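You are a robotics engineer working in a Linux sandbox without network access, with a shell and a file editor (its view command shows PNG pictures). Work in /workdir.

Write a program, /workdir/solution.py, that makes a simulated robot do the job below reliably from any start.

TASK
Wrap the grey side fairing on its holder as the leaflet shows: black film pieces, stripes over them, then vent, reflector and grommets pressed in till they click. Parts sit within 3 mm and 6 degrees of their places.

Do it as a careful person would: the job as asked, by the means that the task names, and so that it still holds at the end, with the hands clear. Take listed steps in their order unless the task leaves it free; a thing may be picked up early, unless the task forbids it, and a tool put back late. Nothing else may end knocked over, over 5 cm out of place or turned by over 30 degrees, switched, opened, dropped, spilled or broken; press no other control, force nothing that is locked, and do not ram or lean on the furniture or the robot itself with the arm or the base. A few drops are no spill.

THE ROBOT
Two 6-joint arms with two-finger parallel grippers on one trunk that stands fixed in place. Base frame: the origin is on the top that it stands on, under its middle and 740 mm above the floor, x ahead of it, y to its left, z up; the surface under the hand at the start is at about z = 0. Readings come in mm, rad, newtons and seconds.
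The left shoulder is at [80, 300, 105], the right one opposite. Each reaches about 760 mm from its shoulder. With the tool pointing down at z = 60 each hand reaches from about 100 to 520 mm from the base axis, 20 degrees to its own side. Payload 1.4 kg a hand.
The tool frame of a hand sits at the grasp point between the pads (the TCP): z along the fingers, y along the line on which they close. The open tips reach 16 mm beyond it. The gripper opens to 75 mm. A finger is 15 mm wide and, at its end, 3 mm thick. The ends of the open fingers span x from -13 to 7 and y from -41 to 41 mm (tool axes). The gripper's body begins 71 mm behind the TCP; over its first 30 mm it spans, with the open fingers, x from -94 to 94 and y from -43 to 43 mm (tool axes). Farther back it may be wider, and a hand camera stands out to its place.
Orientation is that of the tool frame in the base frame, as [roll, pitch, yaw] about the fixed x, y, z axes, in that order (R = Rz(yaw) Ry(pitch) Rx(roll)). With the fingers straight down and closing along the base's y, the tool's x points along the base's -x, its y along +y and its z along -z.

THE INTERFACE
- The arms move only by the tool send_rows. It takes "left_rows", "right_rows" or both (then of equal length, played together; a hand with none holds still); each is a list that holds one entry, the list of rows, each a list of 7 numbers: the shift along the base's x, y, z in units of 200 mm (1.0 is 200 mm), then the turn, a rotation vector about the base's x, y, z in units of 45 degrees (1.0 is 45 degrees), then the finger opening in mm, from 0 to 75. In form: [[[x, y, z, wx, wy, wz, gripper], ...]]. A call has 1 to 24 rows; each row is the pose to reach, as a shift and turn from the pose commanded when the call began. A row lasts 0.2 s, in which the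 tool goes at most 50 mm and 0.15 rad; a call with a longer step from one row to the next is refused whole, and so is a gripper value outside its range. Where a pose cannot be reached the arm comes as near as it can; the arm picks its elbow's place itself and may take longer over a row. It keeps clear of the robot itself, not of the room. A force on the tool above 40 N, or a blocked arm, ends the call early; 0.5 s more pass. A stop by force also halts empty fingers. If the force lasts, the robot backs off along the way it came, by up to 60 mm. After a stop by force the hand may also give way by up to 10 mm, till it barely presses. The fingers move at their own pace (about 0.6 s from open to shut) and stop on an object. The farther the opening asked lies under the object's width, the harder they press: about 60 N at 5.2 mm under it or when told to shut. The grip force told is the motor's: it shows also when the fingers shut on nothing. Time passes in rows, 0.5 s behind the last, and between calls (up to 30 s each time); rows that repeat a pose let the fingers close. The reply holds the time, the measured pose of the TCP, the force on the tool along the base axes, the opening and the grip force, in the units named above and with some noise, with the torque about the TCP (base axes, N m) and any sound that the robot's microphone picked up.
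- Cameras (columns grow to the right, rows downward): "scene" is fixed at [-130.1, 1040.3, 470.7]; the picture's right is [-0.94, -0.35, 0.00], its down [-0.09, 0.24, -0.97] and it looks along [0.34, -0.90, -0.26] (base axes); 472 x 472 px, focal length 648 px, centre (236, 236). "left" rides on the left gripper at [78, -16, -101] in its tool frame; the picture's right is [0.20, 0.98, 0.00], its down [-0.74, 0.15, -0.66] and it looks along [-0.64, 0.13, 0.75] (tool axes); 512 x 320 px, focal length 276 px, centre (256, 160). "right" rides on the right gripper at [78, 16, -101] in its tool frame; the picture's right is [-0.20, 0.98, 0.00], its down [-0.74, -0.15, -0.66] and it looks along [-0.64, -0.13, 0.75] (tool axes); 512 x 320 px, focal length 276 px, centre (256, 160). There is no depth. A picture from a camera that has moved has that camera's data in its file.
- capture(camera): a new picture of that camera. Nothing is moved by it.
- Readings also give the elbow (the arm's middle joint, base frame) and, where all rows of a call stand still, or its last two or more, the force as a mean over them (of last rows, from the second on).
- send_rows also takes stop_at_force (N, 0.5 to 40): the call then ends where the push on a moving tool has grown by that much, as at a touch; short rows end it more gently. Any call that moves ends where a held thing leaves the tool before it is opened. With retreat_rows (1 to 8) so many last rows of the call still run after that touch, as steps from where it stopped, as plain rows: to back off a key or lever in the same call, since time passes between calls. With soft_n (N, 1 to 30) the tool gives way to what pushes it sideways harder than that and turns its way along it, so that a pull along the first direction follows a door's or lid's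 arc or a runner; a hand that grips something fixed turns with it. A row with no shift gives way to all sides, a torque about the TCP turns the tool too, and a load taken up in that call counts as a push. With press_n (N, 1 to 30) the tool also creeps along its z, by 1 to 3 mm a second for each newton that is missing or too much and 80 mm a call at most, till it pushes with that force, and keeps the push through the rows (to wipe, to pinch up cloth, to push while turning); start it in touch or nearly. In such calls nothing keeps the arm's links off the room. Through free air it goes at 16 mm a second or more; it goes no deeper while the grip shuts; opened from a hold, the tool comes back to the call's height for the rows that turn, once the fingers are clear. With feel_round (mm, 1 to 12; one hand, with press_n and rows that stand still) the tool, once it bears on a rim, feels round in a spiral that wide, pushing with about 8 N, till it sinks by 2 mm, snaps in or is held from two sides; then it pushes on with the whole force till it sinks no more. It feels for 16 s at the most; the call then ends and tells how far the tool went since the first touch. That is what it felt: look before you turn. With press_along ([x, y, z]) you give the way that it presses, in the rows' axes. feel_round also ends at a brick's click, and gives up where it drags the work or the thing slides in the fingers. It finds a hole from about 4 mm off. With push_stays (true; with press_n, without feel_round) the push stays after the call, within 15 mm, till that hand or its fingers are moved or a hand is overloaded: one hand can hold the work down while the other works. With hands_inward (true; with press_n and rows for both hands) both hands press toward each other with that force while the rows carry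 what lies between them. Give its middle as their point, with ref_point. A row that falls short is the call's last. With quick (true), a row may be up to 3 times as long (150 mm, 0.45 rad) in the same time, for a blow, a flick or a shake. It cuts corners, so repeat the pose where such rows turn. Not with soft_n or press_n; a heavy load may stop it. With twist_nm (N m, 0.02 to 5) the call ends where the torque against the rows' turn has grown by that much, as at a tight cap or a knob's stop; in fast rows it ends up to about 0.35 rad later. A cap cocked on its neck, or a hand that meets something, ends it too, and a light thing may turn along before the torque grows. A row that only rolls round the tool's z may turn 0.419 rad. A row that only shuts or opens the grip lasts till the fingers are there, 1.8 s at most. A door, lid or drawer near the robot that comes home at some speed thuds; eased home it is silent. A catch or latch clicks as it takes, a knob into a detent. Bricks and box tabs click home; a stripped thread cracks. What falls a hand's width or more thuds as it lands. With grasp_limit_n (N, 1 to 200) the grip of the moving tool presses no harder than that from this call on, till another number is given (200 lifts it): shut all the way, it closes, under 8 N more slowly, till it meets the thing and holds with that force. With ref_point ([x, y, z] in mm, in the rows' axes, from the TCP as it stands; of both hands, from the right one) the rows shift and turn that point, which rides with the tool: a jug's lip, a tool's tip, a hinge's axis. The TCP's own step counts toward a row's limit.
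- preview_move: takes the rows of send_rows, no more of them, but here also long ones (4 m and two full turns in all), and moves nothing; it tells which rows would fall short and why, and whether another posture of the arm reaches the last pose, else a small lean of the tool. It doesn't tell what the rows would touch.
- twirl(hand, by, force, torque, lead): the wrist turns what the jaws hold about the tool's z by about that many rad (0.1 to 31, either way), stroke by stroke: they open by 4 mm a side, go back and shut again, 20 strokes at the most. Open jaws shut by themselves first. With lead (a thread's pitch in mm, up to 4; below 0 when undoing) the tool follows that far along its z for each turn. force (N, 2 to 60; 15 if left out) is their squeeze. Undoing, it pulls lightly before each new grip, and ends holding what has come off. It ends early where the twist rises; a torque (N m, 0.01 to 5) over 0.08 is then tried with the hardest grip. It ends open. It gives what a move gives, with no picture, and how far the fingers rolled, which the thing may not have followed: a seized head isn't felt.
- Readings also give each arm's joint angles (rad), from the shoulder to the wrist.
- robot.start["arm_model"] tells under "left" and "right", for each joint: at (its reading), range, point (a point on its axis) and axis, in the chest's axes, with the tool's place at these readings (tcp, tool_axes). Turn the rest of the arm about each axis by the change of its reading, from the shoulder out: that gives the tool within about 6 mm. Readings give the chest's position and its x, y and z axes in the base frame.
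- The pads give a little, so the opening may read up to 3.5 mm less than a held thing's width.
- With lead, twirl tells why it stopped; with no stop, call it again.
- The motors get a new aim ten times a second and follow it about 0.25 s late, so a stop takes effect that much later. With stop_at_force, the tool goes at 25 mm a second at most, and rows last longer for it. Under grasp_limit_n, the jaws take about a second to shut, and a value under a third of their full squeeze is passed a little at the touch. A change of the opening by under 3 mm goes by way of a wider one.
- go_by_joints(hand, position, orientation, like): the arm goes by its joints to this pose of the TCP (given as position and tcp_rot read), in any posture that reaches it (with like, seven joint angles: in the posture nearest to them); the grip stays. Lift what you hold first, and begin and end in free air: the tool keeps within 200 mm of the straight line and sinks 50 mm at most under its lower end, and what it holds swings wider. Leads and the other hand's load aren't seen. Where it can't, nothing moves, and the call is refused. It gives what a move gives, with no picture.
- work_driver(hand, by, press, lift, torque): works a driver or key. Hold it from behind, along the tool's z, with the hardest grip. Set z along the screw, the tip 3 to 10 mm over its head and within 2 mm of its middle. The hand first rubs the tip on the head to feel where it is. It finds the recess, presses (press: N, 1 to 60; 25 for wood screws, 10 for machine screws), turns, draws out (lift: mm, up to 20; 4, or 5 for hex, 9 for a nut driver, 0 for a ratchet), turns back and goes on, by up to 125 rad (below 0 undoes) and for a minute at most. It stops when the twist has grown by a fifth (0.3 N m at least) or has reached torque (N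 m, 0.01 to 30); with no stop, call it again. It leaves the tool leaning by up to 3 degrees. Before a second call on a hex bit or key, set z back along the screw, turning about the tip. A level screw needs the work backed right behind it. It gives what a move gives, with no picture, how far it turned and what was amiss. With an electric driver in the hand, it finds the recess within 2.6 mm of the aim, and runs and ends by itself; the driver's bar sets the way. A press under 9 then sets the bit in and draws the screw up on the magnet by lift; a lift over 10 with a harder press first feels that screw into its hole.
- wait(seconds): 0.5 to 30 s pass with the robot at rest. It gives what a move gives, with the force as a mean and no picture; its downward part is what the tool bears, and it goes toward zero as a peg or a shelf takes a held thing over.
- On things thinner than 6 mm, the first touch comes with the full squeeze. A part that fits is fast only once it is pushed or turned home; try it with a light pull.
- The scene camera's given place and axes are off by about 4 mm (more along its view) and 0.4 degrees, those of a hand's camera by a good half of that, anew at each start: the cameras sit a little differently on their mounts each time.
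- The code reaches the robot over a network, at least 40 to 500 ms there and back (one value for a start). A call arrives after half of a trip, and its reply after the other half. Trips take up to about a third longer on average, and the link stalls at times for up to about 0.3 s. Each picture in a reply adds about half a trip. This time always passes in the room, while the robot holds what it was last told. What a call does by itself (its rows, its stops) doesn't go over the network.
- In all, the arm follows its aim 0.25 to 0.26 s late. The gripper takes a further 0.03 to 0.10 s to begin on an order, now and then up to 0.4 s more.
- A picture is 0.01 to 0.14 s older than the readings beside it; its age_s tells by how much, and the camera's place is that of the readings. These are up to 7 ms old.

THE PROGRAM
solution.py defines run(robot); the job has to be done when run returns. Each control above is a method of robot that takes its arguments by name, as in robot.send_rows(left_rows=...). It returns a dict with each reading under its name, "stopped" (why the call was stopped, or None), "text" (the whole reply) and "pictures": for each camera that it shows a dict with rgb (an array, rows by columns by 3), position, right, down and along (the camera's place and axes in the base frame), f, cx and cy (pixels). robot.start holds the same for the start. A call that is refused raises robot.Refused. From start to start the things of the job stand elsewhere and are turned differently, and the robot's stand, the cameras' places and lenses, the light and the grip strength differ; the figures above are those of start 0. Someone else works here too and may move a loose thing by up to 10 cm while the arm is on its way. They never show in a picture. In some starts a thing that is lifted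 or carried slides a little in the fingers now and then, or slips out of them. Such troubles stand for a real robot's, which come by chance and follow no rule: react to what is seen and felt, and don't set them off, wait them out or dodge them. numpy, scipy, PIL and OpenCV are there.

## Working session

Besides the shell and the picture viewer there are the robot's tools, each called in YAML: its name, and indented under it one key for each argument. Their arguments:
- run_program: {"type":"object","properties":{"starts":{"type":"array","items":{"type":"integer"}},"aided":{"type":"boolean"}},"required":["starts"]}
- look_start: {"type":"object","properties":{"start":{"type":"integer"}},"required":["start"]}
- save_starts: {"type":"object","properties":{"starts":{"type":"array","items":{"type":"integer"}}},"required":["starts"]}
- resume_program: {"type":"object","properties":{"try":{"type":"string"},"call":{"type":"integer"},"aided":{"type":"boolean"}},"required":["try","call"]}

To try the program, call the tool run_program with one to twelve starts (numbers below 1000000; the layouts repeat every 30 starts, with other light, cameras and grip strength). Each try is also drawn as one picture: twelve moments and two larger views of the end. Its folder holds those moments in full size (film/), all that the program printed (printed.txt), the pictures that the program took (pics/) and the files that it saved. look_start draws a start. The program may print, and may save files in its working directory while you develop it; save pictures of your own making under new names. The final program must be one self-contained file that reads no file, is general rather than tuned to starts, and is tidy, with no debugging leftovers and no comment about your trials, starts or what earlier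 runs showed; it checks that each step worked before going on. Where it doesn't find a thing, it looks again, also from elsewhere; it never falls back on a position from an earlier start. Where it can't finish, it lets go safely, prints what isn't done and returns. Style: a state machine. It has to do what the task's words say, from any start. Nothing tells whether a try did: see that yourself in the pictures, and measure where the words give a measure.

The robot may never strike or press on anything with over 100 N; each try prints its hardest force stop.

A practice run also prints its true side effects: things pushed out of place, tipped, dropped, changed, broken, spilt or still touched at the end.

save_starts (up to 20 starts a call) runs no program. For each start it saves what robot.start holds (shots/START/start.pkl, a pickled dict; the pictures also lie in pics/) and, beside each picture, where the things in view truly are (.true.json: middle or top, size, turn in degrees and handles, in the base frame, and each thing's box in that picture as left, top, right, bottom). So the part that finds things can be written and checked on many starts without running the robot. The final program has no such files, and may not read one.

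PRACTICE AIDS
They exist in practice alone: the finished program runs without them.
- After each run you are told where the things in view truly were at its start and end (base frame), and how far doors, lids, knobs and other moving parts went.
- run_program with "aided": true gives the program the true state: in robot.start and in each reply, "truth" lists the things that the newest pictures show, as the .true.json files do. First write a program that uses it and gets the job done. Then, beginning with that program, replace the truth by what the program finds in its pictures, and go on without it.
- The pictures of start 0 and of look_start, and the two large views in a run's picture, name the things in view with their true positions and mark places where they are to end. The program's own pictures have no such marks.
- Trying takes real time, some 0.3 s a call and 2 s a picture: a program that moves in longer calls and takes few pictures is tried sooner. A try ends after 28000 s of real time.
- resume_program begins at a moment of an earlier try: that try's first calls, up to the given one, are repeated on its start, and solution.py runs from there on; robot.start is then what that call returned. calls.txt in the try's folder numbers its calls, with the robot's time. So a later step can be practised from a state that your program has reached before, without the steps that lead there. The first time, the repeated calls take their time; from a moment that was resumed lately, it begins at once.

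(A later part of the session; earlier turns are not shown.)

```bash
cd /workdir; cat src/f_find.py src/g_cell.py src/j_job.py hook.py build.py
```

```text
# ---------------------------------------------------------------------------- finding things

FREE = vec(30, 30, 30, 0.15, 0.15, 0.15)
NEARLY_KNOWN = vec(3, 3, 2, 0.015, 0.015, 0.015)


def step_up(value, level, width):
    return np.clip((value - level) / width + 0.5, 0, 1)


def finger_edges(view, pose):
    pieces = finger_pieces(view.opening)
    edges = Edges.outline(pieces, [FINGER_EDGE] * len(pieces), view, pose)
    return edges[edges.points[:, 2] > -50]


def fairing_edges(view, pose, done):
    """The edges that the fairing shows when the things in done are on it."""
    eye = apply(inv(pose), view.eye)
    rim, foot = Edges.polygon(RIM, GREY, 4), Edges.polygon(FOOT, GREY, 4)
    several = [rim[rim.facing(eye) < 0], foot[foot.facing(eye) > 0.1]]
    wrapped = {film.facet for film in FILMS if film.name in done}
    for name, facet in FACETS.items():
        if name not in wrapped:
            several.append(Edges.line(facet[-1], facet[0], CREASE, 4))
            if not wrapped:
                several.append(Edges.line(facet[0], facet[1], CREASE, 4))
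    for film in FILMS[:4]:
        if film.name in done:
            edges = Edges.polygon(film.outline, DARK, 4).at(done[film.name])
            several.append(edges[edges.points[:, 2] > 41])
    openings = [Edges.circle(hole, 5.4, WOODEN) for k, hole in enumerate(LUG_HOLES) if f'grommet {k + 1}' not in done]
    if 'vent' not in done:
        openings += [Edges.polygon(SLOT, DARK, 3), Edges.circle(REFLECTOR_HOLE, 3.3, DARK)]
    edges = Edges.join(several + [e[e.facing(eye) > -0.1] for e in openings])
    return edges[~FAIRING.hides(edges.points, eye)]


def fit_fairing(view, guess, done, spread=FREE, reaches=(10, 7, 5, 3, 2, 2)):
    """The fairing's pose in the view, or None."""
    fit = Fit([view], lambda v, pose: fairing_edges(v, pose, done), guess, spread, reaches)
    return fit if fit.found >= 45 and fit.share > 0.62 else None


def spot_fairing(view, low, high):
    """Looks for the grey fairing on its wooden holder in this area."""
    pose, score = match_plan(view, 28, low, high, lambda light, warm, red: 1 - 2 * step_up(warm, 0.22, 0.15),
                             [(TRAY * 1.1, -0.6), (FOOT, 1)], deg(np.arange(-120, -59, 5)))
    return fit_fairing(view, pose, (), reaches=(16, 12, 10, 7, 5, 3, 2, 2)) if score > 0.3 else None


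def fit_block(view, guess, films, spread=FREE, reaches=(10, 7, 5, 3, 2, 2)):
    """The pose of a liner block that bears these films, or None."""
    border = Edges.polygon(LINER, BRIGHT, 4)
    several = []
    for film in films:
        low, high = film.span(-83 - film.on_liner[0, 3]) + film.on_liner[1, 3]
        border = border[(border.points[:, 0] > -80) | (abs(border.points[:, 1] - (low + high) / 2) > (high - low) / 2 + 3)]
        edges = Edges.polygon(film.outline, film.kind, 3).at(film.on_liner)
        several.append(edges[edges.points[:, 0] > -80])
    edges = Edges.join([border] + several)
    fit = Fit([view], lambda v, pose: edges, guess, spread, reaches)
    return fit if fit.found >= 50 and fit.share > 0.7 else None


def spot_block(view, films, low, high):
    """Looks for a liner block that bears these films in this area."""
    def whiteness(light, warm, red):
        return 2 * step_up(light, 0.75, 0.3) * step_up(-np.hypot(warm, red), -0.22, 0.12) - 1

    pattern = [(LINER * 1.22, -0.7), (LINER, 1)] + [(apply(f.on_liner, f.outline), -1) for f in films]
    pose, score = match_plan(view, 70, low, high, whiteness, pattern, deg(np.arange(-60, 61, 4)))
    return fit_block(view, pose, films, reaches=(14, 10, 7, 5, 3, 2, 2)) if score > 0.3 else None


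def fit_film(view, film, guess, flat_from, reaches=(12, 9, 6, 4, 3, 2)):
    """The pose of a film that lies flat on its facet from x = flat_from on, or None."""
    edges = Edges.polygon(film.outline, film.kind, 2)
    edges = edges[edges.points[:, 0] > flat_from]
    fit = Fit([view], lambda v, pose: edges, guess, (8, 6, 0.01, 1e-4, 1e-4, 0.08), reaches)
    return fit if fit.found >= 15 and fit.share > 0.5 else None


# ------------------------------------------------------------------------- the bench as a whole

class Cell:
    """The robot at its bench, and what it knows of the things there."""

    def __init__(self, robot):
        self.bench = Bench()
        self.arms = {hand: Arm(robot, hand, self.bench) for hand in SIDE}
        left, right = self.arms.values()
        left.other, right.other = right, left
        self.calibration = Calibration([left, right])
        self.blocks = {}
        self.done = {}

    @property
    def fairing(self):
        return self.calibration.fairing

    def park(self, arm):
        side = SIDE[arm.hand]
        x, y, z = grid([330, 290], [380, 440], [210, 250])
        tools = frame(np.c_[x, side * y, z], -X, vec(0.55, 0.15 * side, -0.82))
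        tool = arm.choose(tools, np.arange(len(tools), dtype=float), 15)
        if tool is None:
            raise Trouble(f'the {arm.hand} arm finds no place to wait')
        if norm(place(tool) - place(arm.tool)) > 10:
            arm.travel(tool)

    def sight_fairing(self, arm, view, search=False):
        """Fits the fairing in the view and calibrates with it; gives the fit or None."""
        fit = None if self.fairing is None else fit_fairing(view, self.fairing, self.done)
        if fit is None and search:
            fit = spot_fairing(view, (100, -420), (520, 320))
        if fit is not None:
            self.calibration.add(arm, view, fit)
            self.bench.set_fairing(self.fairing)
        return fit

    def find_fairing(self, arm):
        for y in (-50, -190, 90, -50):
            guess = shift([300, y, 0]) @ turn(Z, deg(-90)) if self.fairing is None else self.fairing
            view = arm.look_at(apply(guess, RIM + 2 * Z), 390, vec(0.45, -0.3 * SIDE[arm.hand] + y / 1000, -0.85),
                               AJAR)
            if view is not None and self.sight_fairing(arm, view, search=True):
                return
        raise Trouble('the fairing is not to be seen')

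    def calibrate(self, arm):
        """Finds the camera's true mount from the fingers, and the arm's errors from views of the fairing."""
        side = SIDE[arm.hand]
        views = [arm.view_of(arm.robot.start['pictures'][arm.hand])]
        views[0].opening = arm.robot.start[arm.hand + '_opening']
        self.find_fairing(arm)
        for toward, wrist in (((0.5, -0.3, -0.8), (0, 0)), ((0.1, -0.5, -0.85), (-0.4, 0.8)),
                              ((0.6, -0.1, -0.8), (0.6, -0.2)), ((0.7, -0.55, -0.5), (0, -1.2)),
                              ((0.2, -0.8, -0.55), (-0.6, 1.5)), ((0.5, -0.6, -0.6), (-0.7, -0.4)),
                              ((0.3, -0.2, -0.9), (0.3, 0.6)), ((0.6, -0.4, -0.7), (0.3, -0.7))):
            view = arm.look_at(apply(self.fairing, RIM + 2 * Z), 280, vec(*toward) * (1, side, 1), AJAR,
                               wrist=side * vec(*wrist), stiffness=1.5)
            if view is not None and self.sight_fairing(arm, view, search=True):
                views.append(view)
        if len(views) < 5:
            raise Trouble(f'the {arm.hand} camera sees the fairing too badly')
        for view in views:
            view.camera = arm.told_mount
            view.covered[:] = 0
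        fit = Fit(views, finger_edges, np.eye(4), (2, 2, 2, 1e-4, 1e-4, 1e-4), (9, 6, 4, 2, 2))
        arm.mount = inv(fit.pose) @ arm.told_mount

    def films_on(self, hand):
        return [film for film in FILMS if film.hand == hand and film.name not in self.done]

    def set_block(self, hand, pose):
        self.blocks[hand] = pose
        self.bench.set_block(hand, pose)

    def find_block(self, arm):
        side = SIDE[arm.hand]
        around = self.blocks.get(arm.hand, shift(place(self.fairing) + (115, 320 * side, 0)))
        for aside, toward in (((0, 0, 0), (0.5, 0, -0.85)), ((-70, -60 * side, 0), (0.3, -0.2 * side, -0.9)),
                              ((0, 90 * side, 0), (0.6, 0.1 * side, -0.8))):
            view = arm.look_at(apply(around, LINER + 3 * Z) + aside, 300, vec(*toward))
            fit = view and spot_block(view, self.films_on(arm.hand), place(around) - 220, place(around) + 220)
            if fit:
                middle = apply(fit.pose, 70 * Z)
                self.set_block(arm.hand, frame(middle * (1, 1, 0), fit.pose[:3, 0], Z))
                return
        raise Trouble(f'the {arm.hand} liner block is not to be seen')

    def survey(self):
        for arm in self.arms.values():
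            up = shift(75 * Z) @ arm.tool
            outward = unit(np.cross(Z, place(up) - shoulder(arm.hand)))
            arm.glide(frame(place(up), up[:3, 0], apply(turn(outward, deg(-20)), -Z)))
        self.park(self.arms['right'])
        for arm in self.arms.values():
            self.calibrate(arm)
            self.park(arm)
        for arm in self.arms.values():
            self.find_block(arm)
            self.park(arm)
        del self.bench.solids['unknown']


# ----------------------------------------------------------------------------------- the job

class Job:
    """The state machine. A state is a method that returns the next state."""

    def __init__(self, robot):
        self.cell = Cell(robot)
        self.queue = [FilmWork(self.cell, film) for film in FILMS]
        self.state = self.survey

    def survey(self):
        self.cell.survey()
        return self.next_piece

    def next_piece(self):
        waiting = [work for work in self.queue if work.name not in self.cell.done]
        return waiting[0].begin if waiting else self.finish

    def finish(self):
        for arm in self.cell.arms.values():
            self.cell.park(arm)
        self.queue = None

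    def step(self):
        self.state = self.state() or self.next_piece

    def run(self):
        while self.queue is not None:
            self.step()


def run(robot):
    Job(robot).run()
# ---- dev hook (not in the final program)
import pickle as _pk, sys as _sys, time as _time, traceback as _tb, types as _ty, io as _io
np.set_printoptions(precision=2,suppress=True,linewidth=200)
_REC=[]; _LOG=open('log.txt','w',buffering=1); _N=[0]; _CK={}
def log(*a): print(f'[{_N[0]}]',*a,file=_LOG)
class _Robot:
    def __init__(s,r): s.r=r; s.start=r.start; s.Refused=r.Refused; _REC.append(('start',{},r.start))
    def __getattr__(s,name):
        def call(**k):
            o=getattr(s.r,name)(**k); _REC.append((name,k,o)); _N[0]+=1
            if name!='capture':
                extra=[l for l in o['text'].split('\n') if l and not l.startswith(('t:','left_','right_','chest','left joints','right joints'))]
                if extra and name!='preview_move': log('  !',name,[a for a in k if 'rows' in a],' | '.join(extra)[:300])
            return o
        return call
class _P(_pk.Pickler):
    def persistent_id(s,o):
        if isinstance(o,_Robot): return 'robot'
        if isinstance(o,Film): return ('film',FILMS.index(o))
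        if isinstance(o,type) and globals().get(o.__name__) is o and o is not Rotation: return ('class',o.__name__)
        if 'KINDS' in globals() and isinstance(o,Part): return ('part',o.name)
def _dump(o): b=_io.BytesIO(); _P(b).dump(o); return b.getvalue()
def _load(b,robot):
    class U(_pk.Unpickler):
        def persistent_load(s,p): return robot if p=='robot' else FILMS[p[1]] if p[0]=='film' else KINDS[p[1]] if p[0]=='part' else globals()[p[1]]
    return U(_io.BytesIO(b)).load()
def dev(main):
    def run(robot):
        t=_time.process_time()
        try: main(_Robot(robot))
        except Exception: log(_tb.format_exc()); print('DEV CRASH')
        finally: log('cpu',_time.process_time()-t); _pk.dump(_REC,open('rec.pkl','wb')); _pk.dump(_CK,open('ck.pkl','wb'))
    return run
def watch(owner,name,say):
    f=getattr(owner,name) if not isinstance(owner,dict) else owner[name]
    def g(*a,**k):
        r=f(*a,**k); say(r,*a,**k); return r
    g.__name__=name
    if isinstance(owner,dict): owner[name]=g
    else: setattr(owner,name,g)
def _st(T): return step_of(T)*[1,1,1,57.3,57.3,57.3]
_fit0=Fit.__init__
def _fit(s,views,e,pose,spread,reaches):
    _fit0(s,views,e,pose,spread,reaches); log('   fit',_sys._getframe(1).f_code.co_name,f'{s.found}/{s.seen}',_st(inv(pose)@s.pose))
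Fit.__init__=_fit
def make_job(robot):
    if not RESUME: return Job(robot)
    ck=_pk.load(open(f'/workdir/runs/{RESUME[0]}/ck.pkl','rb')); _N[0]=RESUME[1]
    return _load(ck[RESUME[1]],robot)
def drive(job,stop=lambda name,piece: False):
    while job.queue is not None:
        name,piece=job.state.__name__,getattr(job.state.__self__,'name','')
        _CK[_N[0]]=_dump(job); log('STATE',name,piece,'t',job.cell.arms['left'].reply['t'])
        if stop(name,piece): break
        job.step()
watch(FilmWork,'plan',lambda r,s: log('plan',s.name,'pitch',np.degrees([np.arccos(abs(g[2,1])) for g in s.grasps]).round(),'axis',s.grasps[0][:3,2],'x',s.grasps[0][:3,0]))
watch(FilmWork,'measure',lambda r,s,v,f: log('measure',r,_st(inv(s.film.target)@s.lying)[[0,1,5]],'misfit %.2f'%s.misfit(),'holder',apply(inv(s.cell.fairing@s.film.target@shift(s.film.hold)),place(s.holder.tool))))
watch(Arm,'rub',lambda r,s,tools,n,f,**k: log('rub',s.hand,'end off',place(s.tool)-place(tools[-1]),'height %.1f'%((place(s.tool)-place(tools[-1]))@n+4),'lean %.0f'%np.degrees(np.arccos(-tools[0][:3,2]@n)),'force',s.force))
def variant():
    import os,re
    log('cwd',os.getcwd()); m=re.search(r'start(\d+)',os.getcwd())
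    if m: return int(m.group(1))//30
    for k in range(100):
        try: os.mkdir(f'/workdir/cnt/{k}'); return k
        except FileExistsError: pass
def half_survey(c,hand):
    for arm in c.arms.values():
        up = shift(75 * Z) @ arm.tool; outward = unit(np.cross(Z, place(up) - shoulder(arm.hand)))
        arm.glide(frame(place(up), up[:3, 0], apply(turn(outward, deg(-20)), -Z)))
    arm=c.arms[hand]; c.park(arm.other); c.calibrate(arm); c.find_block(arm); del c.bench.solids['unknown']
"""build.py [final | dev x_foo.py [RUN CALL]]"""
import glob,sys
src=''.join(open(f).read() for f in sorted(glob.glob('/workdir/src/*.py'))).rstrip()+'\n'
open('/workdir/core.py','w').write(src)
a=sys.argv
if len(a)>1:
    res=f'RESUME={(a[3],int(a[4])) if len(a)>4 else None}\n'
    open('/workdir/solution.py','w').write(src if a[1]=='final' else src+'\n\n'+res+open('/workdir/hook.py').read()+'\n'+open(a[2]).read())
```

```bash
cd /workdir; cat src/h_film.py x_peel.py x_all.py; cat replay.py scene.py sh.py zs.py rd.py tl.py
```

```text
# ------------------------------------------------------------------------------ sticking films

PITCHES = deg(np.arange(15, 71, 5))
PINCH_OPENING = 44
# A film is peeled and laid along this slope (ahead and up, for each mm of its length).
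PEEL = vec(0.66, 0, 0.94)
BEYOND = 9


def pinch_pose(side, skew, pitch):
    """The tool on a tab, in the film's axes: its pads slope down by pitch toward the film."""
    return turn(Y, pitch) @ turn(Z, skew) @ frame(np.zeros(3), side * Y, X)


def hover_height(pitch):
    """How high over the facet the fingertips hold a laid film."""
    return 1 + 10 * np.sin(pitch)


def cheapest_chain(costs, change):
    """Picks a column in each row of costs; change[i, j] is the price of going from column i to j."""
    total, choices = costs[0], []
    for row in costs[1:]:
        options = total[:, None] + change
        choices.append(options.argmin(0))
        total = options.min(0) + row
    chain = [total.argmin()]
    for choice in reversed(choices):
        chain.append(choice[chain[-1]])
    return total.min(), chain[::-1]


class FilmWork:
    """The states that take one film from its liner to the fairing. Each returns the next state."""

    def __init__(self, cell, film):
        self.cell, self.film, self.name = cell, film, film.name
        self.holder = cell.arms[film.hand]
        self.helper = self.holder.other
        self.free = film.length / 2 - film.hold[0]
        self.grasps = self.lying = None

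    def begin(self):
        return self.approach

    # Planning.

    def tab(self):
        return self.cell.blocks[self.film.hand] @ self.film.on_liner @ shift(self.film.hold)

    def stations(self, pitches):
        """The hold on the film: at the pinch, through the peel, and down onto the fairing."""
        on_fairing = self.cell.fairing @ self.film.target @ shift(self.film.hold)
        peel = [self.tab() @ shift(part * self.free * PEEL) for part in (0, 0.5, 1)]
        peel.append(shift(25 * Z) @ peel[-1])
        lay = [on_fairing @ shift(part * self.free * PEEL + (BEYOND + 5, 0, up))
               for part, up in ((1, 22), (0.5, 9))]
        low = on_fairing @ shift(BEYOND * X + hover_height(pitches)[..., None] * Z)
        return np.array([np.broadcast_to(pose, low.shape) for pose in peel + lay + [low]])

    def plan(self):
        """Chooses how the tab is pinched, and the pitch of the fingers at each station."""
        arm, stations = self.holder, self.stations(PITCHES)

        def strain(tools, opening):
            q = arm.solve(tools)
            slack, room = joint_room(q), np.full(len(q), -np.inf)
            fine = slack > 0.03
            if fine.any():
                room[fine] = arm.room(q[fine], opening, alone=True)
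            return np.where(room > 1, 12 * np.maximum(0.15 - slack, 0) + np.maximum(4 - room, 0) / 3, np.inf)

        liking = np.tile(abs(PITCHES - deg(40)) / deg(100), (len(stations), 1))
        liking[0] = np.where((PITCHES > deg(24)) & (PITCHES < deg(61)), abs(PITCHES - deg(37)) / deg(10), np.inf)
        liking[-1] = abs(PITCHES - deg(35)) / deg(15)
        best = (np.inf, None)
        for side, skew in itertools.product((1, -1), deg(np.arange(-50, 51, 10))):
            grasps = pinch_pose(side, skew, PITCHES)
            tools = stations @ grasps
            costs = liking + strain(tools.reshape(-1, 4, 4), SHUT).reshape(liking.shape)
            costs[0] += strain(tools[0], PINCH_OPENING) + strain(tools[0] @ shift(-35 * Z), PINCH_OPENING)
            cost, chain = cheapest_chain(costs, (PITCHES[:, None] - PITCHES) ** 2 * 2)
            cost += (skew / deg(25)) ** 2
            if cost < best[0]:
                best = cost, (grasps[chain], PITCHES[chain[-1]])
        if best[1] is None:
            raise Trouble(f'the {arm.hand} arm cannot bring the {self.name} to its place')
        self.grasps, self.pitch = best[1]

    def tools(self):
        return self.stations(self.pitch) @ self.grasps

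    # Taking the film.

    def approach(self):
        """Brings the open fingers before the tab, and makes sure where it is."""
        arm, cell = self.holder, self.cell
        cell.park(self.helper)
        for _ in range(3):
            self.plan()
            arm.travel(self.tools()[0] @ shift(-35 * Z), PINCH_OPENING, rest=2)
            fit = fit_block(arm.snap(), cell.blocks[arm.hand], cell.films_on(arm.hand), NEARLY_KNOWN * 2)
            if fit is not None:
                cell.set_block(arm.hand, fit.pose)
                return self.peel
            cell.find_block(arm)
        raise Trouble(f'the {self.name} is not to be seen on its liner')

    def peel(self):
        arm, tools = self.holder, self.tools()
        arm.glide(tools[0] @ shift(-25 * Z), tools[0], pace=8, rest=2)
        arm.settle(tools[0], 1.5)
        arm.set_grip(SHUT)
        arm.glide(*tools[1:4], pace=6, rest=1)
        arm.snap()
        return self.lay

    def lay(self):
        arm, tools = self.holder, self.tools()
        hanging = np.linspace(0.2, 1, 5)[:, None] * self.free * vec(0.42, 0, -0.9)
        arm.load = np.c_[apply(inv(self.grasps[3]), hanging), np.full(5, 8)]
        try:
            arm.travel(tools[4], pace=25, rest=3)
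        finally:
            arm.load = np.zeros((0, 4))
        arm.glide(*tools[5:], pace=8, rest=2)
        self.lying = self.film.target @ shift(0.7 * BEYOND * X)
        return self.align

    # Putting it in its place.

    def measure(self, view, flat_from):
        """Sees where the film lies in the fairing's frame; tells whether it was found."""
        fairing = fit_fairing(view, self.cell.fairing, self.cell.done, reaches=(7, 5, 3, 2, 2))
        fit = fairing and fit_film(view, self.film, fairing.pose @ self.lying, flat_from)
        if fit:
            self.lying = inv(fairing.pose) @ fit.pose
        return bool(fit)

    def watch(self, arm, flat_from):
        """Brings an arm's camera to where it can measure the film."""
        film = self.film
        target = self.cell.fairing @ film.target
        outline = Edges.polygon(film.outline, DARK, 12).points
        points = apply(target, outline[outline[:, 0] > flat_from] + 2 * Z)
        inward = vec(0, -SIDE[arm.hand], 0)
        for aside in (0.3 * X, 0.7 * X, -0.2 * X, 0.3 * X + 0.5 * inward):
            view = arm.look_at(points, 195, 0.35 * inward + aside - target[:3, 2])
            if view is not None and self.measure(view, flat_from):
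                return
        raise Trouble(f'the {self.name} is not to be seen on the fairing')

    def misfit(self):
        """How far the film's worst corner lies from its place."""
        return norm(apply(self.lying, self.film.outline) - apply(self.film.target, self.film.outline)).max()

    def align(self):
        """The holder drags the film to its place while the helper watches."""
        arm, film = self.holder, self.film
        flat_from = film.hold[0] + 2.2 * hover_height(self.pitch)
        self.watch(self.helper, flat_from)
        for turn_no in range(10):
            if self.misfit() < 0.9 + 0.12 * turn_no:
                return self.tack
            off = step_of(inv(film.target) @ self.lying)
            goal = film.target @ shift(np.clip(0.35 * off[0], 0, 3) * X if off[0] > 3 else np.zeros(3))
            fairing = self.cell.fairing
            tool = fairing @ goal @ inv(fairing @ self.lying) @ arm.tool
            facet = fairing @ film.target
            tool = shift((hover_height(self.pitch) - apply(inv(facet), place(tool))[2]) * facet[:3, 2]) @ tool
            arm.glide(tool, pace=3, rest=4)
            self.lying = goal
            if not self.measure(self.helper.snap(), flat_from):
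                self.watch(self.helper, flat_from)
        raise Trouble(f'the {self.name} does not come to its place')

    # Sticking it down.

    def lane(self, begin, end, across=0.5):
        """Points just above the film from x = begin to end, at this share of its width."""
        xs = begin + np.r_[0, spaced([begin], [end], 15)] * (end - begin)
        spans = np.array([self.film.span(x) for x in xs])
        margin = np.minimum(5, np.diff(spans)[:, 0] / 2)
        ys = (1 - across) * (spans[:, 0] + margin) + across * (spans[:, 1] - margin)
        return apply(self.cell.fairing @ self.lying, np.c_[xs, ys, 0 * xs + 4])

    def finger_on(self, arm, points, ahead):
        """Free tool poses for the shut fingertips at the points, leaning ahead if they can; or None."""
        normal = (self.cell.fairing @ self.lying)[:3, 2]
        lean, around, roll = grid(deg([8, 20, 32, 44, 55]), deg(np.arange(0, 360, 30)), deg(np.arange(0, 360, 20)))
        attitude = frame(np.zeros(3), ahead, -normal) @ turn(Z, around) @ turn(Y, -lean) @ turn(Z, roll)
        ends = np.array([points[0] + 20 * normal, points[0], points[-1], points[-1] + 20 * normal])
        q = arm.solve(shift(ends)[:, None] @ attitude)
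        slack = joint_room(q).min(0)
        costs = (abs(lean - deg(22)) / deg(20) + 3 * np.sin(lean) * (1 - np.cos(around))
                 + 5 * np.maximum(0.25 - slack, 0) + 0.1 * norm(q[0] - arm.q))

        def works(chosen):
            room = arm.room(q[:, chosen].reshape(-1, 6), SHUT, ('fairing', 'clutter'))
            return room.reshape(len(ends), -1).min(0) > 5

        best = first_that(np.where(slack > 0.06, costs, np.inf), works)
        return None if best is None else shift(points) @ attitude[best]

    def stroke(self, arm, points, ahead, **options):
        """Presses the film down along the points; the fingertips stay on the last one."""
        normal = (self.cell.fairing @ self.lying)[:3, 2]
        tools = self.finger_on(arm, points, ahead)
        if tools is None:
            return False
        arm.travel(shift(16 * normal) @ tools[0], SHUT)
        arm.glide(tools[0], pace=8, rest=1)
        arm.rub(tools, normal, 6, **options)
        return True

    def tack(self):
        film, holder = self.film, self.holder
        facet = self.cell.fairing @ film.target
        self.tacked_at = film.hold[0] + min(0.8 * self.free, 80)
        if not self.stroke(self.helper, self.lane(self.tacked_at, self.tacked_at)[:1], facet[:3, 0], push_stays=True):
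            raise Trouble(f'the {self.helper.hand} arm cannot reach the {self.name}')
        raised = shift(4 * facet[:3, 2]) @ holder.tool
        holder.glide(raised, grip=AJAR, pace=2, rest=2)
        holder.glide(shift(5 * facet[:3, 2]) @ raised @ shift(-30 * Z), pace=8)
        self.helper.back_off(25 * facet[:3, 2])
        return self.wipe

    def wipe(self):
        film = self.film
        facet = self.cell.fairing @ film.target
        end, tacked = film.length / 2 - 2, self.tacked_at
        strokes = [(self.helper, self.lane(tacked, end)), (self.holder, self.lane(tacked, -end))]
        if np.ptp(film.outline[:, 1]) > 20:
            strokes += [(self.holder, self.lane(end - 4, 8 - end, across)) for across in (0.1, 0.9)]
        for first, points in strokes:
            for arm in (first, first.other):
                self.cell.park(arm.other)
                if self.stroke(arm, points, points[-1] - points[0]):
                    arm.back_off(25 * facet[:3, 2])
                    break
            else:
                raise Trouble(f'neither arm can wipe the {self.name}')
        self.wiper = arm
        return self.check

    def check(self):
        self.watch(self.wiper, -np.inf)
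        self.cell.done[self.name] = self.lying
        return None


# hold x, hold y, pinch pitch, heading of peel (deg), theta, end pitch, end roll
V=[(-14.7,18,35,0,70,40,0),(-14.7,18,35,-35,80,40,0),(-21,20,35,0,70,40,0),(-21,20,35,-35,80,40,0),
   (-19.5,-2,35,0,70,40,0),(-14.7,-4,18,0,55,18,0),(-14.7,-4,35,0,55,35,25),(-14.7,18,35,-20,70,40,25),
   (-21,20,20,-20,60,20,20),(-14.7,-28,35,25,70,40,0),(-14.7,-4,35,0,45,60,0),(-21,20,50,-35,100,60,0)]
@dev
def run(robot):
    c=Cell(robot); k=variant()%12; half_survey(c,'right'); hx,hy,p,hd,th,p1,r1=V[k]; log('variant',k,V[k])
    f=FILMS[3]; w=FilmWork(c,f); w.approach(); arm=w.holder
    f.hold=vec(hx,hy,0); T=w.tab(); G=pinch_pose(1,0,deg(p))
    arm.glide(T@G@shift(-25*Z),T@G,pace=8,rest=2); arm.settle(T@G,1.5); arm.set_grip(0); last=T@G; arm.snap()
    for s in (8,16,24,32,42,55,70):
        u=min(s/24,1); d=apply(turn(Z,deg(hd)),s*vec(1-np.cos(deg(th)),0,np.sin(deg(th))))
        goal=T@shift(d)@turn(X,deg(r1)*u)@pinch_pose(1,0,deg(p+(p1-p)*u))
        arm.follow(arm.solve(line_through([last,goal])),pace=4,rest=1,in_air=False); last=goal
        log('peel',s,'lag',(d-apply(inv(T),place(arm.tool))).round(),arm.force)
        if s in (16,32,70): arm.snap()
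@dev
def run(robot): drive(make_job(robot))
"""replay RUN: runs solution.py against the recorded replies; stops where the calls differ. Use: from replay import *; G,L=replay('016_start0')"""
import pickle,sys,os,numpy as np,traceback
class End(BaseException): pass
def replay(name,upto=10**9,src='/workdir/solution.py',strict=True,pre=None):
    rec=pickle.load(open(f'/workdir/runs/{name}/rec.pkl','rb'))
    os.makedirs('/tmp/fake',exist_ok=True); os.chdir('/tmp/fake')
    G={'__name__':'sol'}; text=open(src).read().replace("_pk.dump(_REC,open('rec.pkl','wb'))","None").replace("except Exception: log(_tb.format_exc()); print('DEV CRASH')","except Exception: log(_tb.format_exc()); raise")
    exec(compile(text,src,'exec'),G)
    if pre: pre(G)
    class R:
        Refused=RuntimeError; start=rec[0][2]; i=0
        def __getattr__(s,n):
            def call(**k):
                s.i+=1
                if s.i>=len(rec) or s.i>upto: raise End('end of record')
                m,kk,o=rec[s.i]
                if m!=n: raise End(f'call {s.i} differs {m} {n}')
                if strict:
                    for a in k:
                        if 'rows' in a and a!='retreat_rows' and (a not in kk or np.shape(kk[a])!=np.shape(k[a]) or abs(np.array(kk[a])-k[a]).max()>0.02): raise End(f'call {s.i} rows differ')
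                return o
            return call
    L={}
    try: G['run'](R())
    except BaseException as e:
        print('stopped:',repr(e)); tb=e.__traceback__
        while tb: L[tb.tb_frame.f_code.co_name]=tb.tb_frame.f_locals; tb=tb.tb_next
    os.chdir('/workdir'); G['rec']=rec
    return G,L
"""a Cell with the true poses of a layout, for planning tests"""
from core import *
import pickle, tl
np.set_printoptions(precision=2,suppress=True,linewidth=200)
FIX={7:(318,-241),13:(318,9),17:(318,9),26:(318,9)}
class R:
    def __init__(s,i): s.start=pickle.load(open(f'/workdir/shots/{i}/start.pkl','rb'))
def cell(i,cls=Cell):
    c=cls(R(i)); T=tl.things(i); f=[t for t in T if 'grey side' in t['name']]
    if f: F=shift([*f[0]['centre'][:2],0])
    else:
        for n,off in (('slotted rack',(67,-524)),('fittings board',(157,11)),('side fairing leaflet',(351,11))):
            g=[t for t in T if t['name']==n]
            if g: F=shift([*(vec(*g[0]['centre'][:2])-off),0]); break
    if i in FIX: F=shift([*FIX[i],0])
    c.calibration.fairing=F@turn(Z,deg(-90)); c.bench.set_fairing(c.fairing); del c.bench.solids['unknown']
    for t in T:
        if t['name']=='liner block':
            h='left' if t['centre'][1]>F[1,3] else 'right'; c.blocks[h]=shift([*t['centre'][:2],0])@turn(Z,deg(t['yaw']+90)); c.bench.set_block(h,c.blocks[h])
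    c.things=T
    return c

def why(a,q,opening):
    c,r=a.balls(q[None],opening); d={n:(s.distance(c[0])-r) for n,s in a.bench.solids.items()}; n=min(d,key=lambda n:d[n].min())
    return f'q {np.degrees(q).round()} jroom {joint_room(q):.2f} room {a.room(q[None],opening,alone=True)[0]:.1f} {n} {d[n].min():.1f} ball {d[n].argmin()}/{len(r)}'
"""sh.py RUN call call ... : sheet of the captures at those log call numbers (rotated 180)"""
import pickle,sys,numpy as np,argparse,re
from shots import sheet,gam
def rec(run):
    r=pickle.load(open(f'/workdir/runs/{run}/rec.pkl','rb')); m=re.search(r"RESUME=\(.*, (\d+)\)",open(f'/workdir/runs/{run}/solution.py').read())
    off=int(m.group(1)) if m else 0
    return {i+off:x for i,x in enumerate(r)}
if __name__=='__main__':
    a=argparse.ArgumentParser(); a.add_argument('run'); a.add_argument('sel',nargs='*'); a.add_argument('-c',type=int,default=3); a.add_argument('-s',type=float,default=1); a.add_argument('-g',type=float,default=0.7); a=a.parse_args()
    R=rec(a.run); idx=[]
    for x in a.sel: idx+=[i for i in range(*map(int,x.split(':'))) if i in R] if ':' in x else [int(x)]
    idx=[i for i in idx if R[i][0]=='capture']
    sheet([gam(next(iter(R[i][2]['pictures'].values()))['rgb'],a.g) for i in idx],[f"{i} {R[i][1]['camera']}" for i in idx],a.c,a.s,rot=True)
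import sys
from sh import *
from shots import zoom
R=rec(sys.argv[1]); x,y,w,h,sc,cols=map(int,sys.argv[2:8]); im=lambda i: np.ascontiguousarray(next(iter(R[i][2]['pictures'].values()))['rgb'][::-1,::-1])
I=[int(a) for a in sys.argv[8:]] or [i for i in R if R[i][0]=='capture']
sheet([zoom(im(i),x,y,w,h,sc,0.6,0) for i in I],I,cols=cols)
"""rd.py RUN a b : readings per call"""
import sys,numpy as np
from sh import rec
np.set_printoptions(precision=1,suppress=True,linewidth=200)
R=rec(sys.argv[1])
for i in range(int(sys.argv[2]),int(sys.argv[3])):
    if i not in R: continue
    n,k,o=R[i]
    if n=='capture': print(i,n,k); continue
    hs=[h for h in ('left','right') if h+'_rows' in k or k.get('hand')==h] or ['left','right']
    for h in hs: print(i,n[:4],h,len(k.get(h+'_rows',[[]])[0]),'t',o['t'],np.array(o[h+'_position']),'F',np.array(o[h+'_ft_force']),'op',o[h+'_opening'],o[h+'_gripper_force'],{a:b for a,b in k.items() if 'rows' not in a and a!='press_along'},o['stopped'] or '')
import json,pickle,numpy as np
def things(i):
    out={}
    L=[]
    for c in ('scene','left','right'):
        d=json.load(open(f'shots/{i}/pics/000_{c}.true.json'))
        for t in d['things']:
            k=(t['name'],tuple(t['centre']))
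            if k not in out: out[k]=t; L.append(t)
    return L
```

View /workdir/start0/pics/000_scene.png

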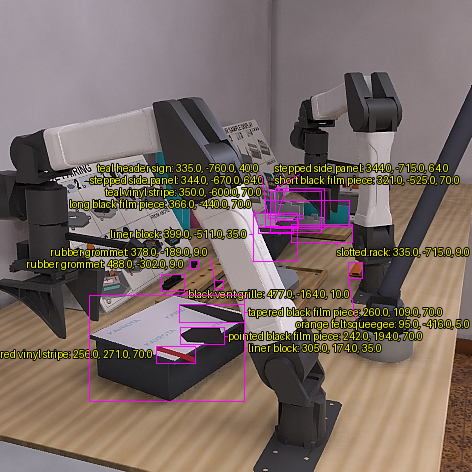

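```bash
cd /workdir; ls runs runs/017_start3 | head -80; cat shots/0/pics/000_scene.true.json | head -120; cat shots.py mont.py
```

```text
runs:
002_start1
003_start9
005_start3
006_start3
007_start3
008_start3
009_start3
010_start3
011_start3
012_start3
013_start14
013_start3
013_start5
014_start3
015_start0
015_start20
015_start3
015_start7
016_start0
016_start20
016_start3
016_start7
017_start3
018_start3
019_start3
020_start3
021_start123
021_start153
021_start183
021_start213
021_start243
021_start273
021_start3
021_start303
021_start33
021_start333
021_start63
021_start93

runs/017_start3:
calls.txt
ck.pkl
film
film.png
log.txt
pics
printed.txt
rec.pkl
solution.py
{"time_s": 0.0, "things": [{"name": "long black film piece", "centre": [366.0, -440.0, 70.0], "size": [166.0, 42.0, 0.0], "yaw": -175.0, "tilt": 0, "foot_top_z": [70.0, 71.0], "box": [258, 227, 293, 233]}, {"name": "teal vinyl stripe", "centre": [350.0, -600.0, 70.0], "size": [102.0, 12.0, 0.0], "yaw": -175.0, "tilt": 0, "foot_top_z": [70.0, 71.0], "box": [268, 215, 303, 218]}, {"name": "tapered black film piece", "centre": [260.0, 109.0, 70.0], "size": [156.0, 41.0, 0.0], "yaw": -12.0, "tilt": 0, "foot_top_z": [70.0, 71.0], "box": [179, 304, 244, 322]}, {"name": "red vinyl stripe", "centre": [256.0, 271.0, 70.0], "size": [80.0, 12.0, 0.0], "yaw": -12.0, "tilt": 0, "foot_top_z": [68.0, 71.0], "box": [156, 346, 195, 363]}, {"name": "pointed black film piece", "centre": [242.0, 194.0, 70.0], "size": [75.0, 71.0, 0.0], "yaw": -12.0, "tilt": 0, "foot_top_z": [70.0, 71.0], "box": [180, 327, 224, 344]}, {"name": "short black film piece", "centre": [321.0, -525.0, 70.0], "size": [61.0, 81.0, 0.0], "yaw": -175.0, "tilt": 0, "foot_top_z": [70.0, 71.0], "box": [275, 220, 298, 227]}, {"name": "black vent grille",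 "centre": [477.0, -164.0, 10.0], "size": [65.0, 28.0, 19.0], "yaw": -94.0, "tilt": 0, "foot_top_z": [0.0, 19.0], "box": [161, 274, 184, 291]}, {"name": "rubber grommet", "centre": [488.0, -302.0, 9.0], "size": [19.0, 19.0, 17.0], "yaw": -144.0, "tilt": 0, "foot_top_z": [0.0, 17.0], "box": [190, 260, 198, 268]}, {"name": "rubber grommet", "centre": [378.0, -189.0, 9.0], "size": [19.0, 19.0, 17.0], "yaw": 175.0, "tilt": 0, "foot_top_z": [0.0, 17.0], "box": [214, 280, 223, 288]}, {"name": "liner block", "centre": [305.0, 174.0, 35.0], "size": [210.0, 168.0, 70.0], "yaw": -102.0, "tilt": 0, "foot_top_z": [0.0, 70.0], "box": [89, 295, 244, 401]}, {"name": "orange felt squeegee", "centre": [95.0, -416.0, 5.0], "size": [100.0, 75.0, 9.0], "yaw": -88.0, "tilt": 0, "foot_top_z": [0.0, 9.0], "box": [348, 262, 362, 278]}, {"name": "liner block", "centre": [399.0, -511.0, 35.0], "size": [210.0, 168.0, 70.0], "yaw": -85.0, "tilt": 0, "foot_top_z": [0.0, 70.0], "box": [253, 213, 297, 261]}, {"name": "stepped side panel", "centre": [344.0, -670.0, 64.0], "size": [6.0, 146.0, 117.0], "yaw": -90.0, "tilt": 0, "foot_top_z": [5.0, 122.0], "box": [270, 191, 321, 232]}, {"name": "stepped side panel", "centre": [344.0, -715.0, 64.0], "size": [6.0, 146.0, 117.0], "yaw": -90.0, "tilt": 0, "foot_top_z": [5.0, 122.0], "box": [275, 188, 324, 228]}, {"name": "slotted rack", "centre": [335.0, -715.0, 9.0], "size": [124.0, 274.0, 18.0], "yaw": -90.0, "tilt": 0, "foot_top_z": [0.0, 18.0], "box": [291, 224, 352, 242]}, {"name": "teal header sign", "centre": [335.0, -760.0, 40.0], "size": [250.0, 3.0, 72.0], "yaw": 0.0, "tilt": 0, "foot_top_z": [4.0, 76.0], "box": [265, 200, 349, 226]}]}import pickle,glob,numpy as np,cv2
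def load(run):
    return pickle.load(open(glob.glob(f'/workdir/runs/{run}*/data.pkl')[0] if isinstance(run,str) else glob.glob(f'/workdir/runs/{run:03d}_*/data.pkl')[0],'rb'))
def gam(im,g=0.6): return (255*(im/255.)**g).astype(np.uint8)
def sheet(ims,labels=None,cols=3,scale=1.0,out='/workdir/v/m.png',rot=False):
    ims=[np.ascontiguousarray(i[::-1,::-1]) if rot else i for i in ims]
    ims=[cv2.resize(i,None,fx=scale,fy=scale,interpolation=cv2.INTER_AREA if scale<1 else cv2.INTER_CUBIC) if scale!=1 else i.copy() for i in ims]
    h=max(i.shape[0] for i in ims); w=max(i.shape[1] for i in ims); cols=min(cols,len(ims)); rows=(len(ims)+cols-1)//cols
    W=np.zeros((h*rows,w*cols,3),np.uint8)
    for k,i in enumerate(ims):
        if i.ndim==2: i=np.dstack([i]*3)
        i=np.ascontiguousarray(i)
        if labels: cv2.putText(i,str(labels[k]),(3,13),0,0.45,(255,255,0),1,cv2.LINE_AA)
        W[k//cols*h:k//cols*h+i.shape[0],k%cols*w:k%cols*w+i.shape[1]]=i
    cv2.imwrite(out,W[:,:,::-1])
if __name__=='__main__':
    import sys,argparse
    a=argparse.ArgumentParser(); a.add_argument('run',type=int); a.add_argument('sel',nargs='*'); a.add_argument('-c',type=int,default=3); a.add_argument('-s',type=float,default=1); a.add_argument('-r',action='store_true'); a.add_argument('-g',type=float,default=0.7); a.add_argument('-o',default='m')
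    a=a.parse_args(); S=load(a.run)['shots']; idx=[]
    for x in a.sel or [f'0:{len(S)}']:
        if ':' in x: idx+=list(range(*map(int,x.split(':'))))
        elif x.isdigit(): idx.append(int(x))
        else: idx+=[i for i,s in enumerate(S) if x in s['tag']]
    idx=[i for i in idx if i<len(S)]
    sheet([gam(S[i]['pic']['rgb'],a.g) for i in idx],[f"{i} {S[i]['cam']} {S[i]['tag']}" for i in idx],a.c,a.s,rot=a.r,out=f'/workdir/v/{a.o}.png')
def zoom(im,x,y,w,h,sc,g=0.8,grid=20,lohi=None):
    z=cv2.resize(np.ascontiguousarray(im[y:y+h,x:x+w]),None,fx=sc,fy=sc,interpolation=cv2.INTER_CUBIC)
    if lohi: z=np.clip((z.astype(float)-lohi[0])*255/(lohi[1]-lohi[0]),0,255).astype(np.uint8)
    z=gam(z,g)
    if grid:
        for u in range((x+grid-1)//grid*grid,x+w,grid):
            X=int((u-x+.5)*sc); cv2.line(z,(X,0),(X,6),(0,255,255)); cv2.putText(z,str(u),(X-10,28),0,0.4,(0,255,255))
        for v in range((y+grid-1)//grid*grid,y+h,grid):
            Y=int((v-y+.5)*sc); cv2.line(z,(0,Y),(6,Y),(0,255,255)); cv2.putText(z,str(v),(8,Y+4),0,0.4,(0,255,255))
    return z
import sys
from PIL import Image, ImageDraw
def mont(files,out,cols=3,rot=False,scale=1.0):
    ims=[Image.open(f).convert('RGB') for f in files]
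    if rot: ims=[i.rotate(180) for i in ims]
    if scale!=1: ims=[i.resize((int(i.width*scale),int(i.height*scale)),Image.LANCZOS) for i in ims]
    w=max(i.width for i in ims); h=max(i.height for i in ims)
    rows=(len(ims)+cols-1)//cols
    W=Image.new('RGB',(w*min(cols,len(ims)),h*rows))
    for k,(i,f) in enumerate(zip(ims,files)):
        W.paste(i,((k%cols)*w,(k//cols)*h)); ImageDraw.Draw(W).text(((k%cols)*w+3,(k//cols)*h+3),f.split('/')[-1][:-4],fill=(255,255,0))
    W.save(out)
if __name__=='__main__':
    a=sys.argv[1:]; o=dict(cols=3,rot=False,scale=1.0)
    while a[0].startswith('-'):
        f=a.pop(0)
        if f=='-r': o['rot']=True
        elif f=='-c': o['cols']=int(a.pop(0))
        elif f=='-s': o['scale']=float(a.pop(0))
    mont(a,'/workdir/v/m.png',**o)
```

View /workdir/runs/017_start3/film.png

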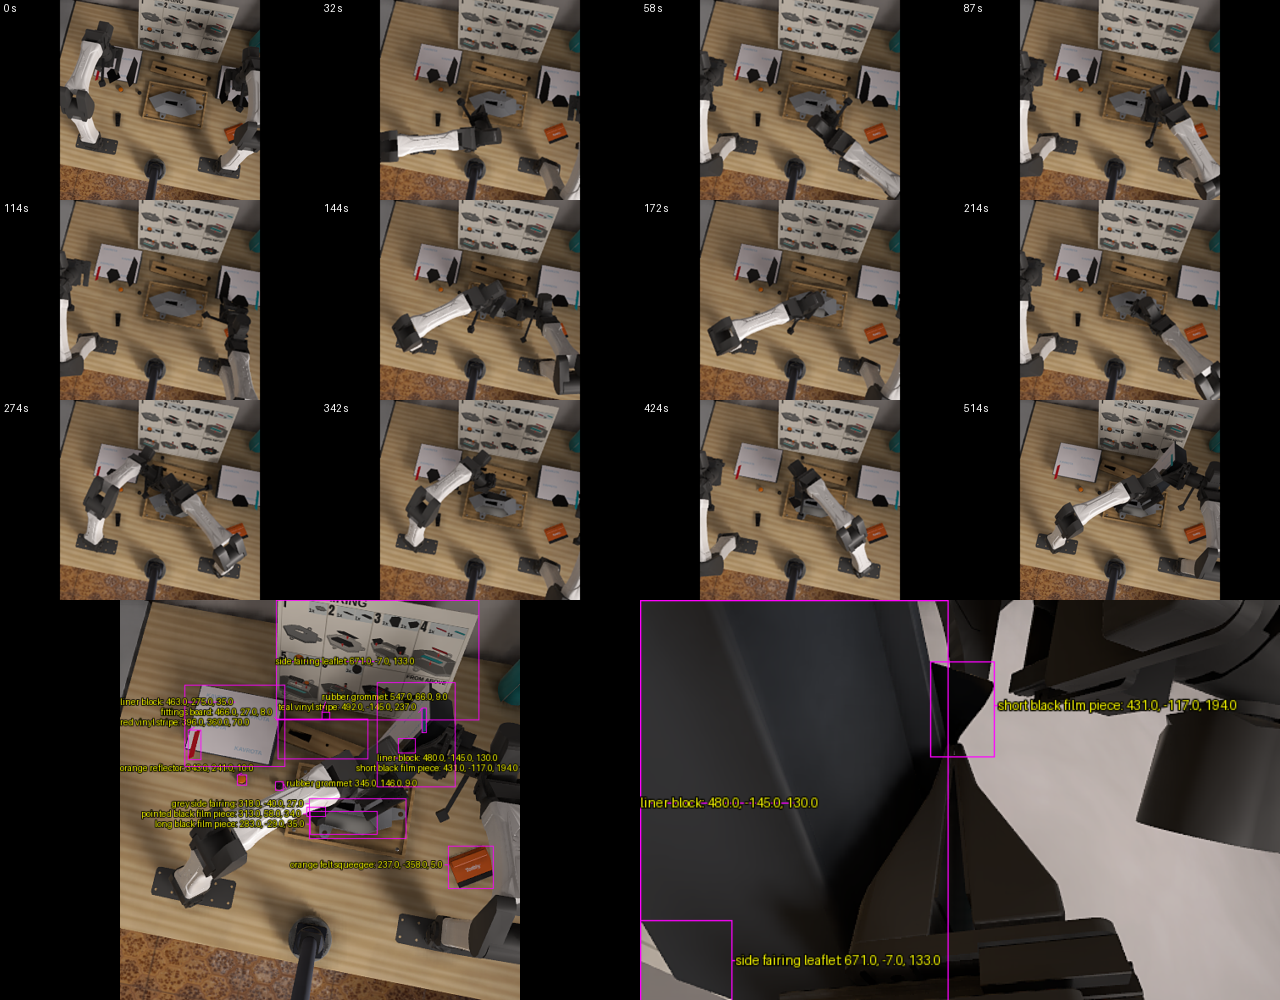

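```bash
cd /workdir; grep -v "fit " runs/017_start3/log.txt | cut -c1-200 | head -120; cat runs/017_start3/printed.txt | head -20
```

```text
[0] STATE survey  t 0.0
[52] STATE next_piece  t 106.9
[52] STATE begin long film t 106.9
[52] STATE approach long film t 106.9
[52] plan long film pitch [35. 40. 40. 40. 40. 40. 35.] axis [ 0.82  0.   -0.57] x [0. 1. 0.]
[54] STATE peel long film t 111.5
[59] STATE lay long film t 123.6
[62] STATE align long film t 135.2
[80] STATE tack long film t 156.6
[83] rub left end off [ 1.75  0.43 -1.18] height 2.3 lean 20 force [-1.8  2.   5.6]
[87] STATE wipe long film t 168.6
[92] rub left end off [ 12.29 -38.23   1.18] height 1.1 lean 20 force [-2.8 -3.9  6.5]
[99] rub right end off [14.93 41.85  4.93] height 3.9 lean 20 force [-2.3  4.7  6.2]
[106] rub right end off [33.71 59.39 -1.78] height -8.4 lean 20 force [-1.4  7.5  7.9]
[113] rub right end off [15.25 58.72  5.02] height 3.9 lean 20 force [-4.3  5.9  7.4]
[115] STATE check long film t 230.6
[117] STATE next_piece  t 234.4
[117] STATE begin tapered film t 234.4
[117] STATE approach tapered film t 234.4
[118] plan tapered film pitch [35. 40. 40. 40. 40. 40. 40.] axis [ 0.82  0.   -0.57] x [ 0. -1.  0.]
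[120] STATE peel tapered film t 242.2
[129] STATE lay tapered film t 259.5
[131] STATE align tapered film t 269.6
[139] STATE tack tapered film t 281.6
[142] rub right end off [-0.32  0.24 -1.23] height 2.7 lean 20 force [ 2.1 -0.4  5.3]
[146] STATE wipe tapered film t 293.6
[151] rub right end off [ 5.6  19.11 -6.13] height 0.1 lean 20 force [1.7 2.7 4. ]
[158] rub left end off [  7.4  -36.91  -6.38] height 0.5 lean 20 force [ 1.3 -3.6  4.7]
[165] rub left end off [  6.26 -39.96  -5.16] height 1.3 lean 32 force [ 0.9 -4.2  5.5]
[172] rub left end off [ 18.26 -31.65  -9.78] height 1.0 lean 32 force [ 3.7 -3.1  5. ]
[174] STATE check tapered film t 358.9
[176] STATE next_piece  t 362.5
[176] STATE begin pointed film t 362.5
[176] STATE approach pointed film t 362.5
[176] plan pointed film pitch [35. 40. 40. 40. 40. 45. 60.] axis [ 0.81  0.17 -0.56] x [ 0.14 -0.98 -0.1 ]
[179] STATE peel pointed film t 372.1
[184] STATE lay pointed film t 381.6
[186] STATE align pointed film t 389.8
[202] STATE tack pointed film t 408.8
[205] rub right end off [-1.06  0.5  -0.94] height 3.2 lean 20 force [2.4 1.5 5. ]
[209] STATE wipe pointed film t 420.6
[214] rub right end off [-0.63  7.88 -3.34] height 2.4 lean 20 force [1.7 3.  4.5]
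[221] rub left end off [  4.12 -29.4    4.59] height 2.2 lean 20 force [-1.4 -2.1  5.6]
[227] rub left end off [ -1.85 -31.35   5.04] height 2.2 lean 20 force [-2.3 -1.4  6.9]
[233] rub left end off [ 13.31 -31.48   5.32] height 2.5 lean 20 force [ 0.  -2.6  6.2]
[235] STATE check pointed film t 470.8
[237] STATE next_piece  t 473.2
[237] STATE begin short film t 473.2
[237] STATE approach short film t 473.2
[238] plan short film pitch [35. 40. 40. 40. 40. 50. 65.] axis [ 0.82  0.   -0.57] x [0. 1. 0.]
[240] STATE peel short film t 481.3
[245] STATE lay short film t 490.0
[247]   ! send_rows ['right_rows'] stops so far: 1, the hardest at 42 N | stopped in row 10 (right hand): the force on the tool passed its limit at 42 N (the readings are from after the stop); the com
[247] STATE align short film t 497.3
[248]   ! send_rows ['left_rows'] stops so far: 1, the hardest at 42 N
[250]   ! send_rows ['left_rows'] stops so far: 1, the hardest at 42 N
[252]   ! send_rows ['left_rows'] stops so far: 1, the hardest at 42 N
[254]   ! send_rows ['left_rows'] stops so far: 1, the hardest at 42 N
[255] Traceback (most recent call last):
  File "solution.py", line 1403, in run
    try: main(_Robot(robot))
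         ~~~~^^^^^^^^^^^^^^^
  File "solution.py", line 1434, in run
    def run(robot): drive(make_job(robot))
                    ~~~~~^^^^^^^^^^^^^^^^^
  File "solution.py", line 1428, in drive
    job.step()
    ~~~~~~~~^^
  File "solution.py", line 1362, in step
    self.state = self.state() or self.next_piece
                 ~~~~~~~~~~^^
  File "solution.py", line 1247, in align
    self.watch(self.helper, flat_from)
    ~~~~~~~~~~^^^^^^^^^^^^^^^^^^^^^^^^
  File "solution.py", line 1237, in watch
    raise Trouble(f'the {self.name} is not to be seen on the fairing')
<run_path>.Trouble: the short film is not to be seen on the fairing

[255] cpu 14.798068647
DEV CRASH
```

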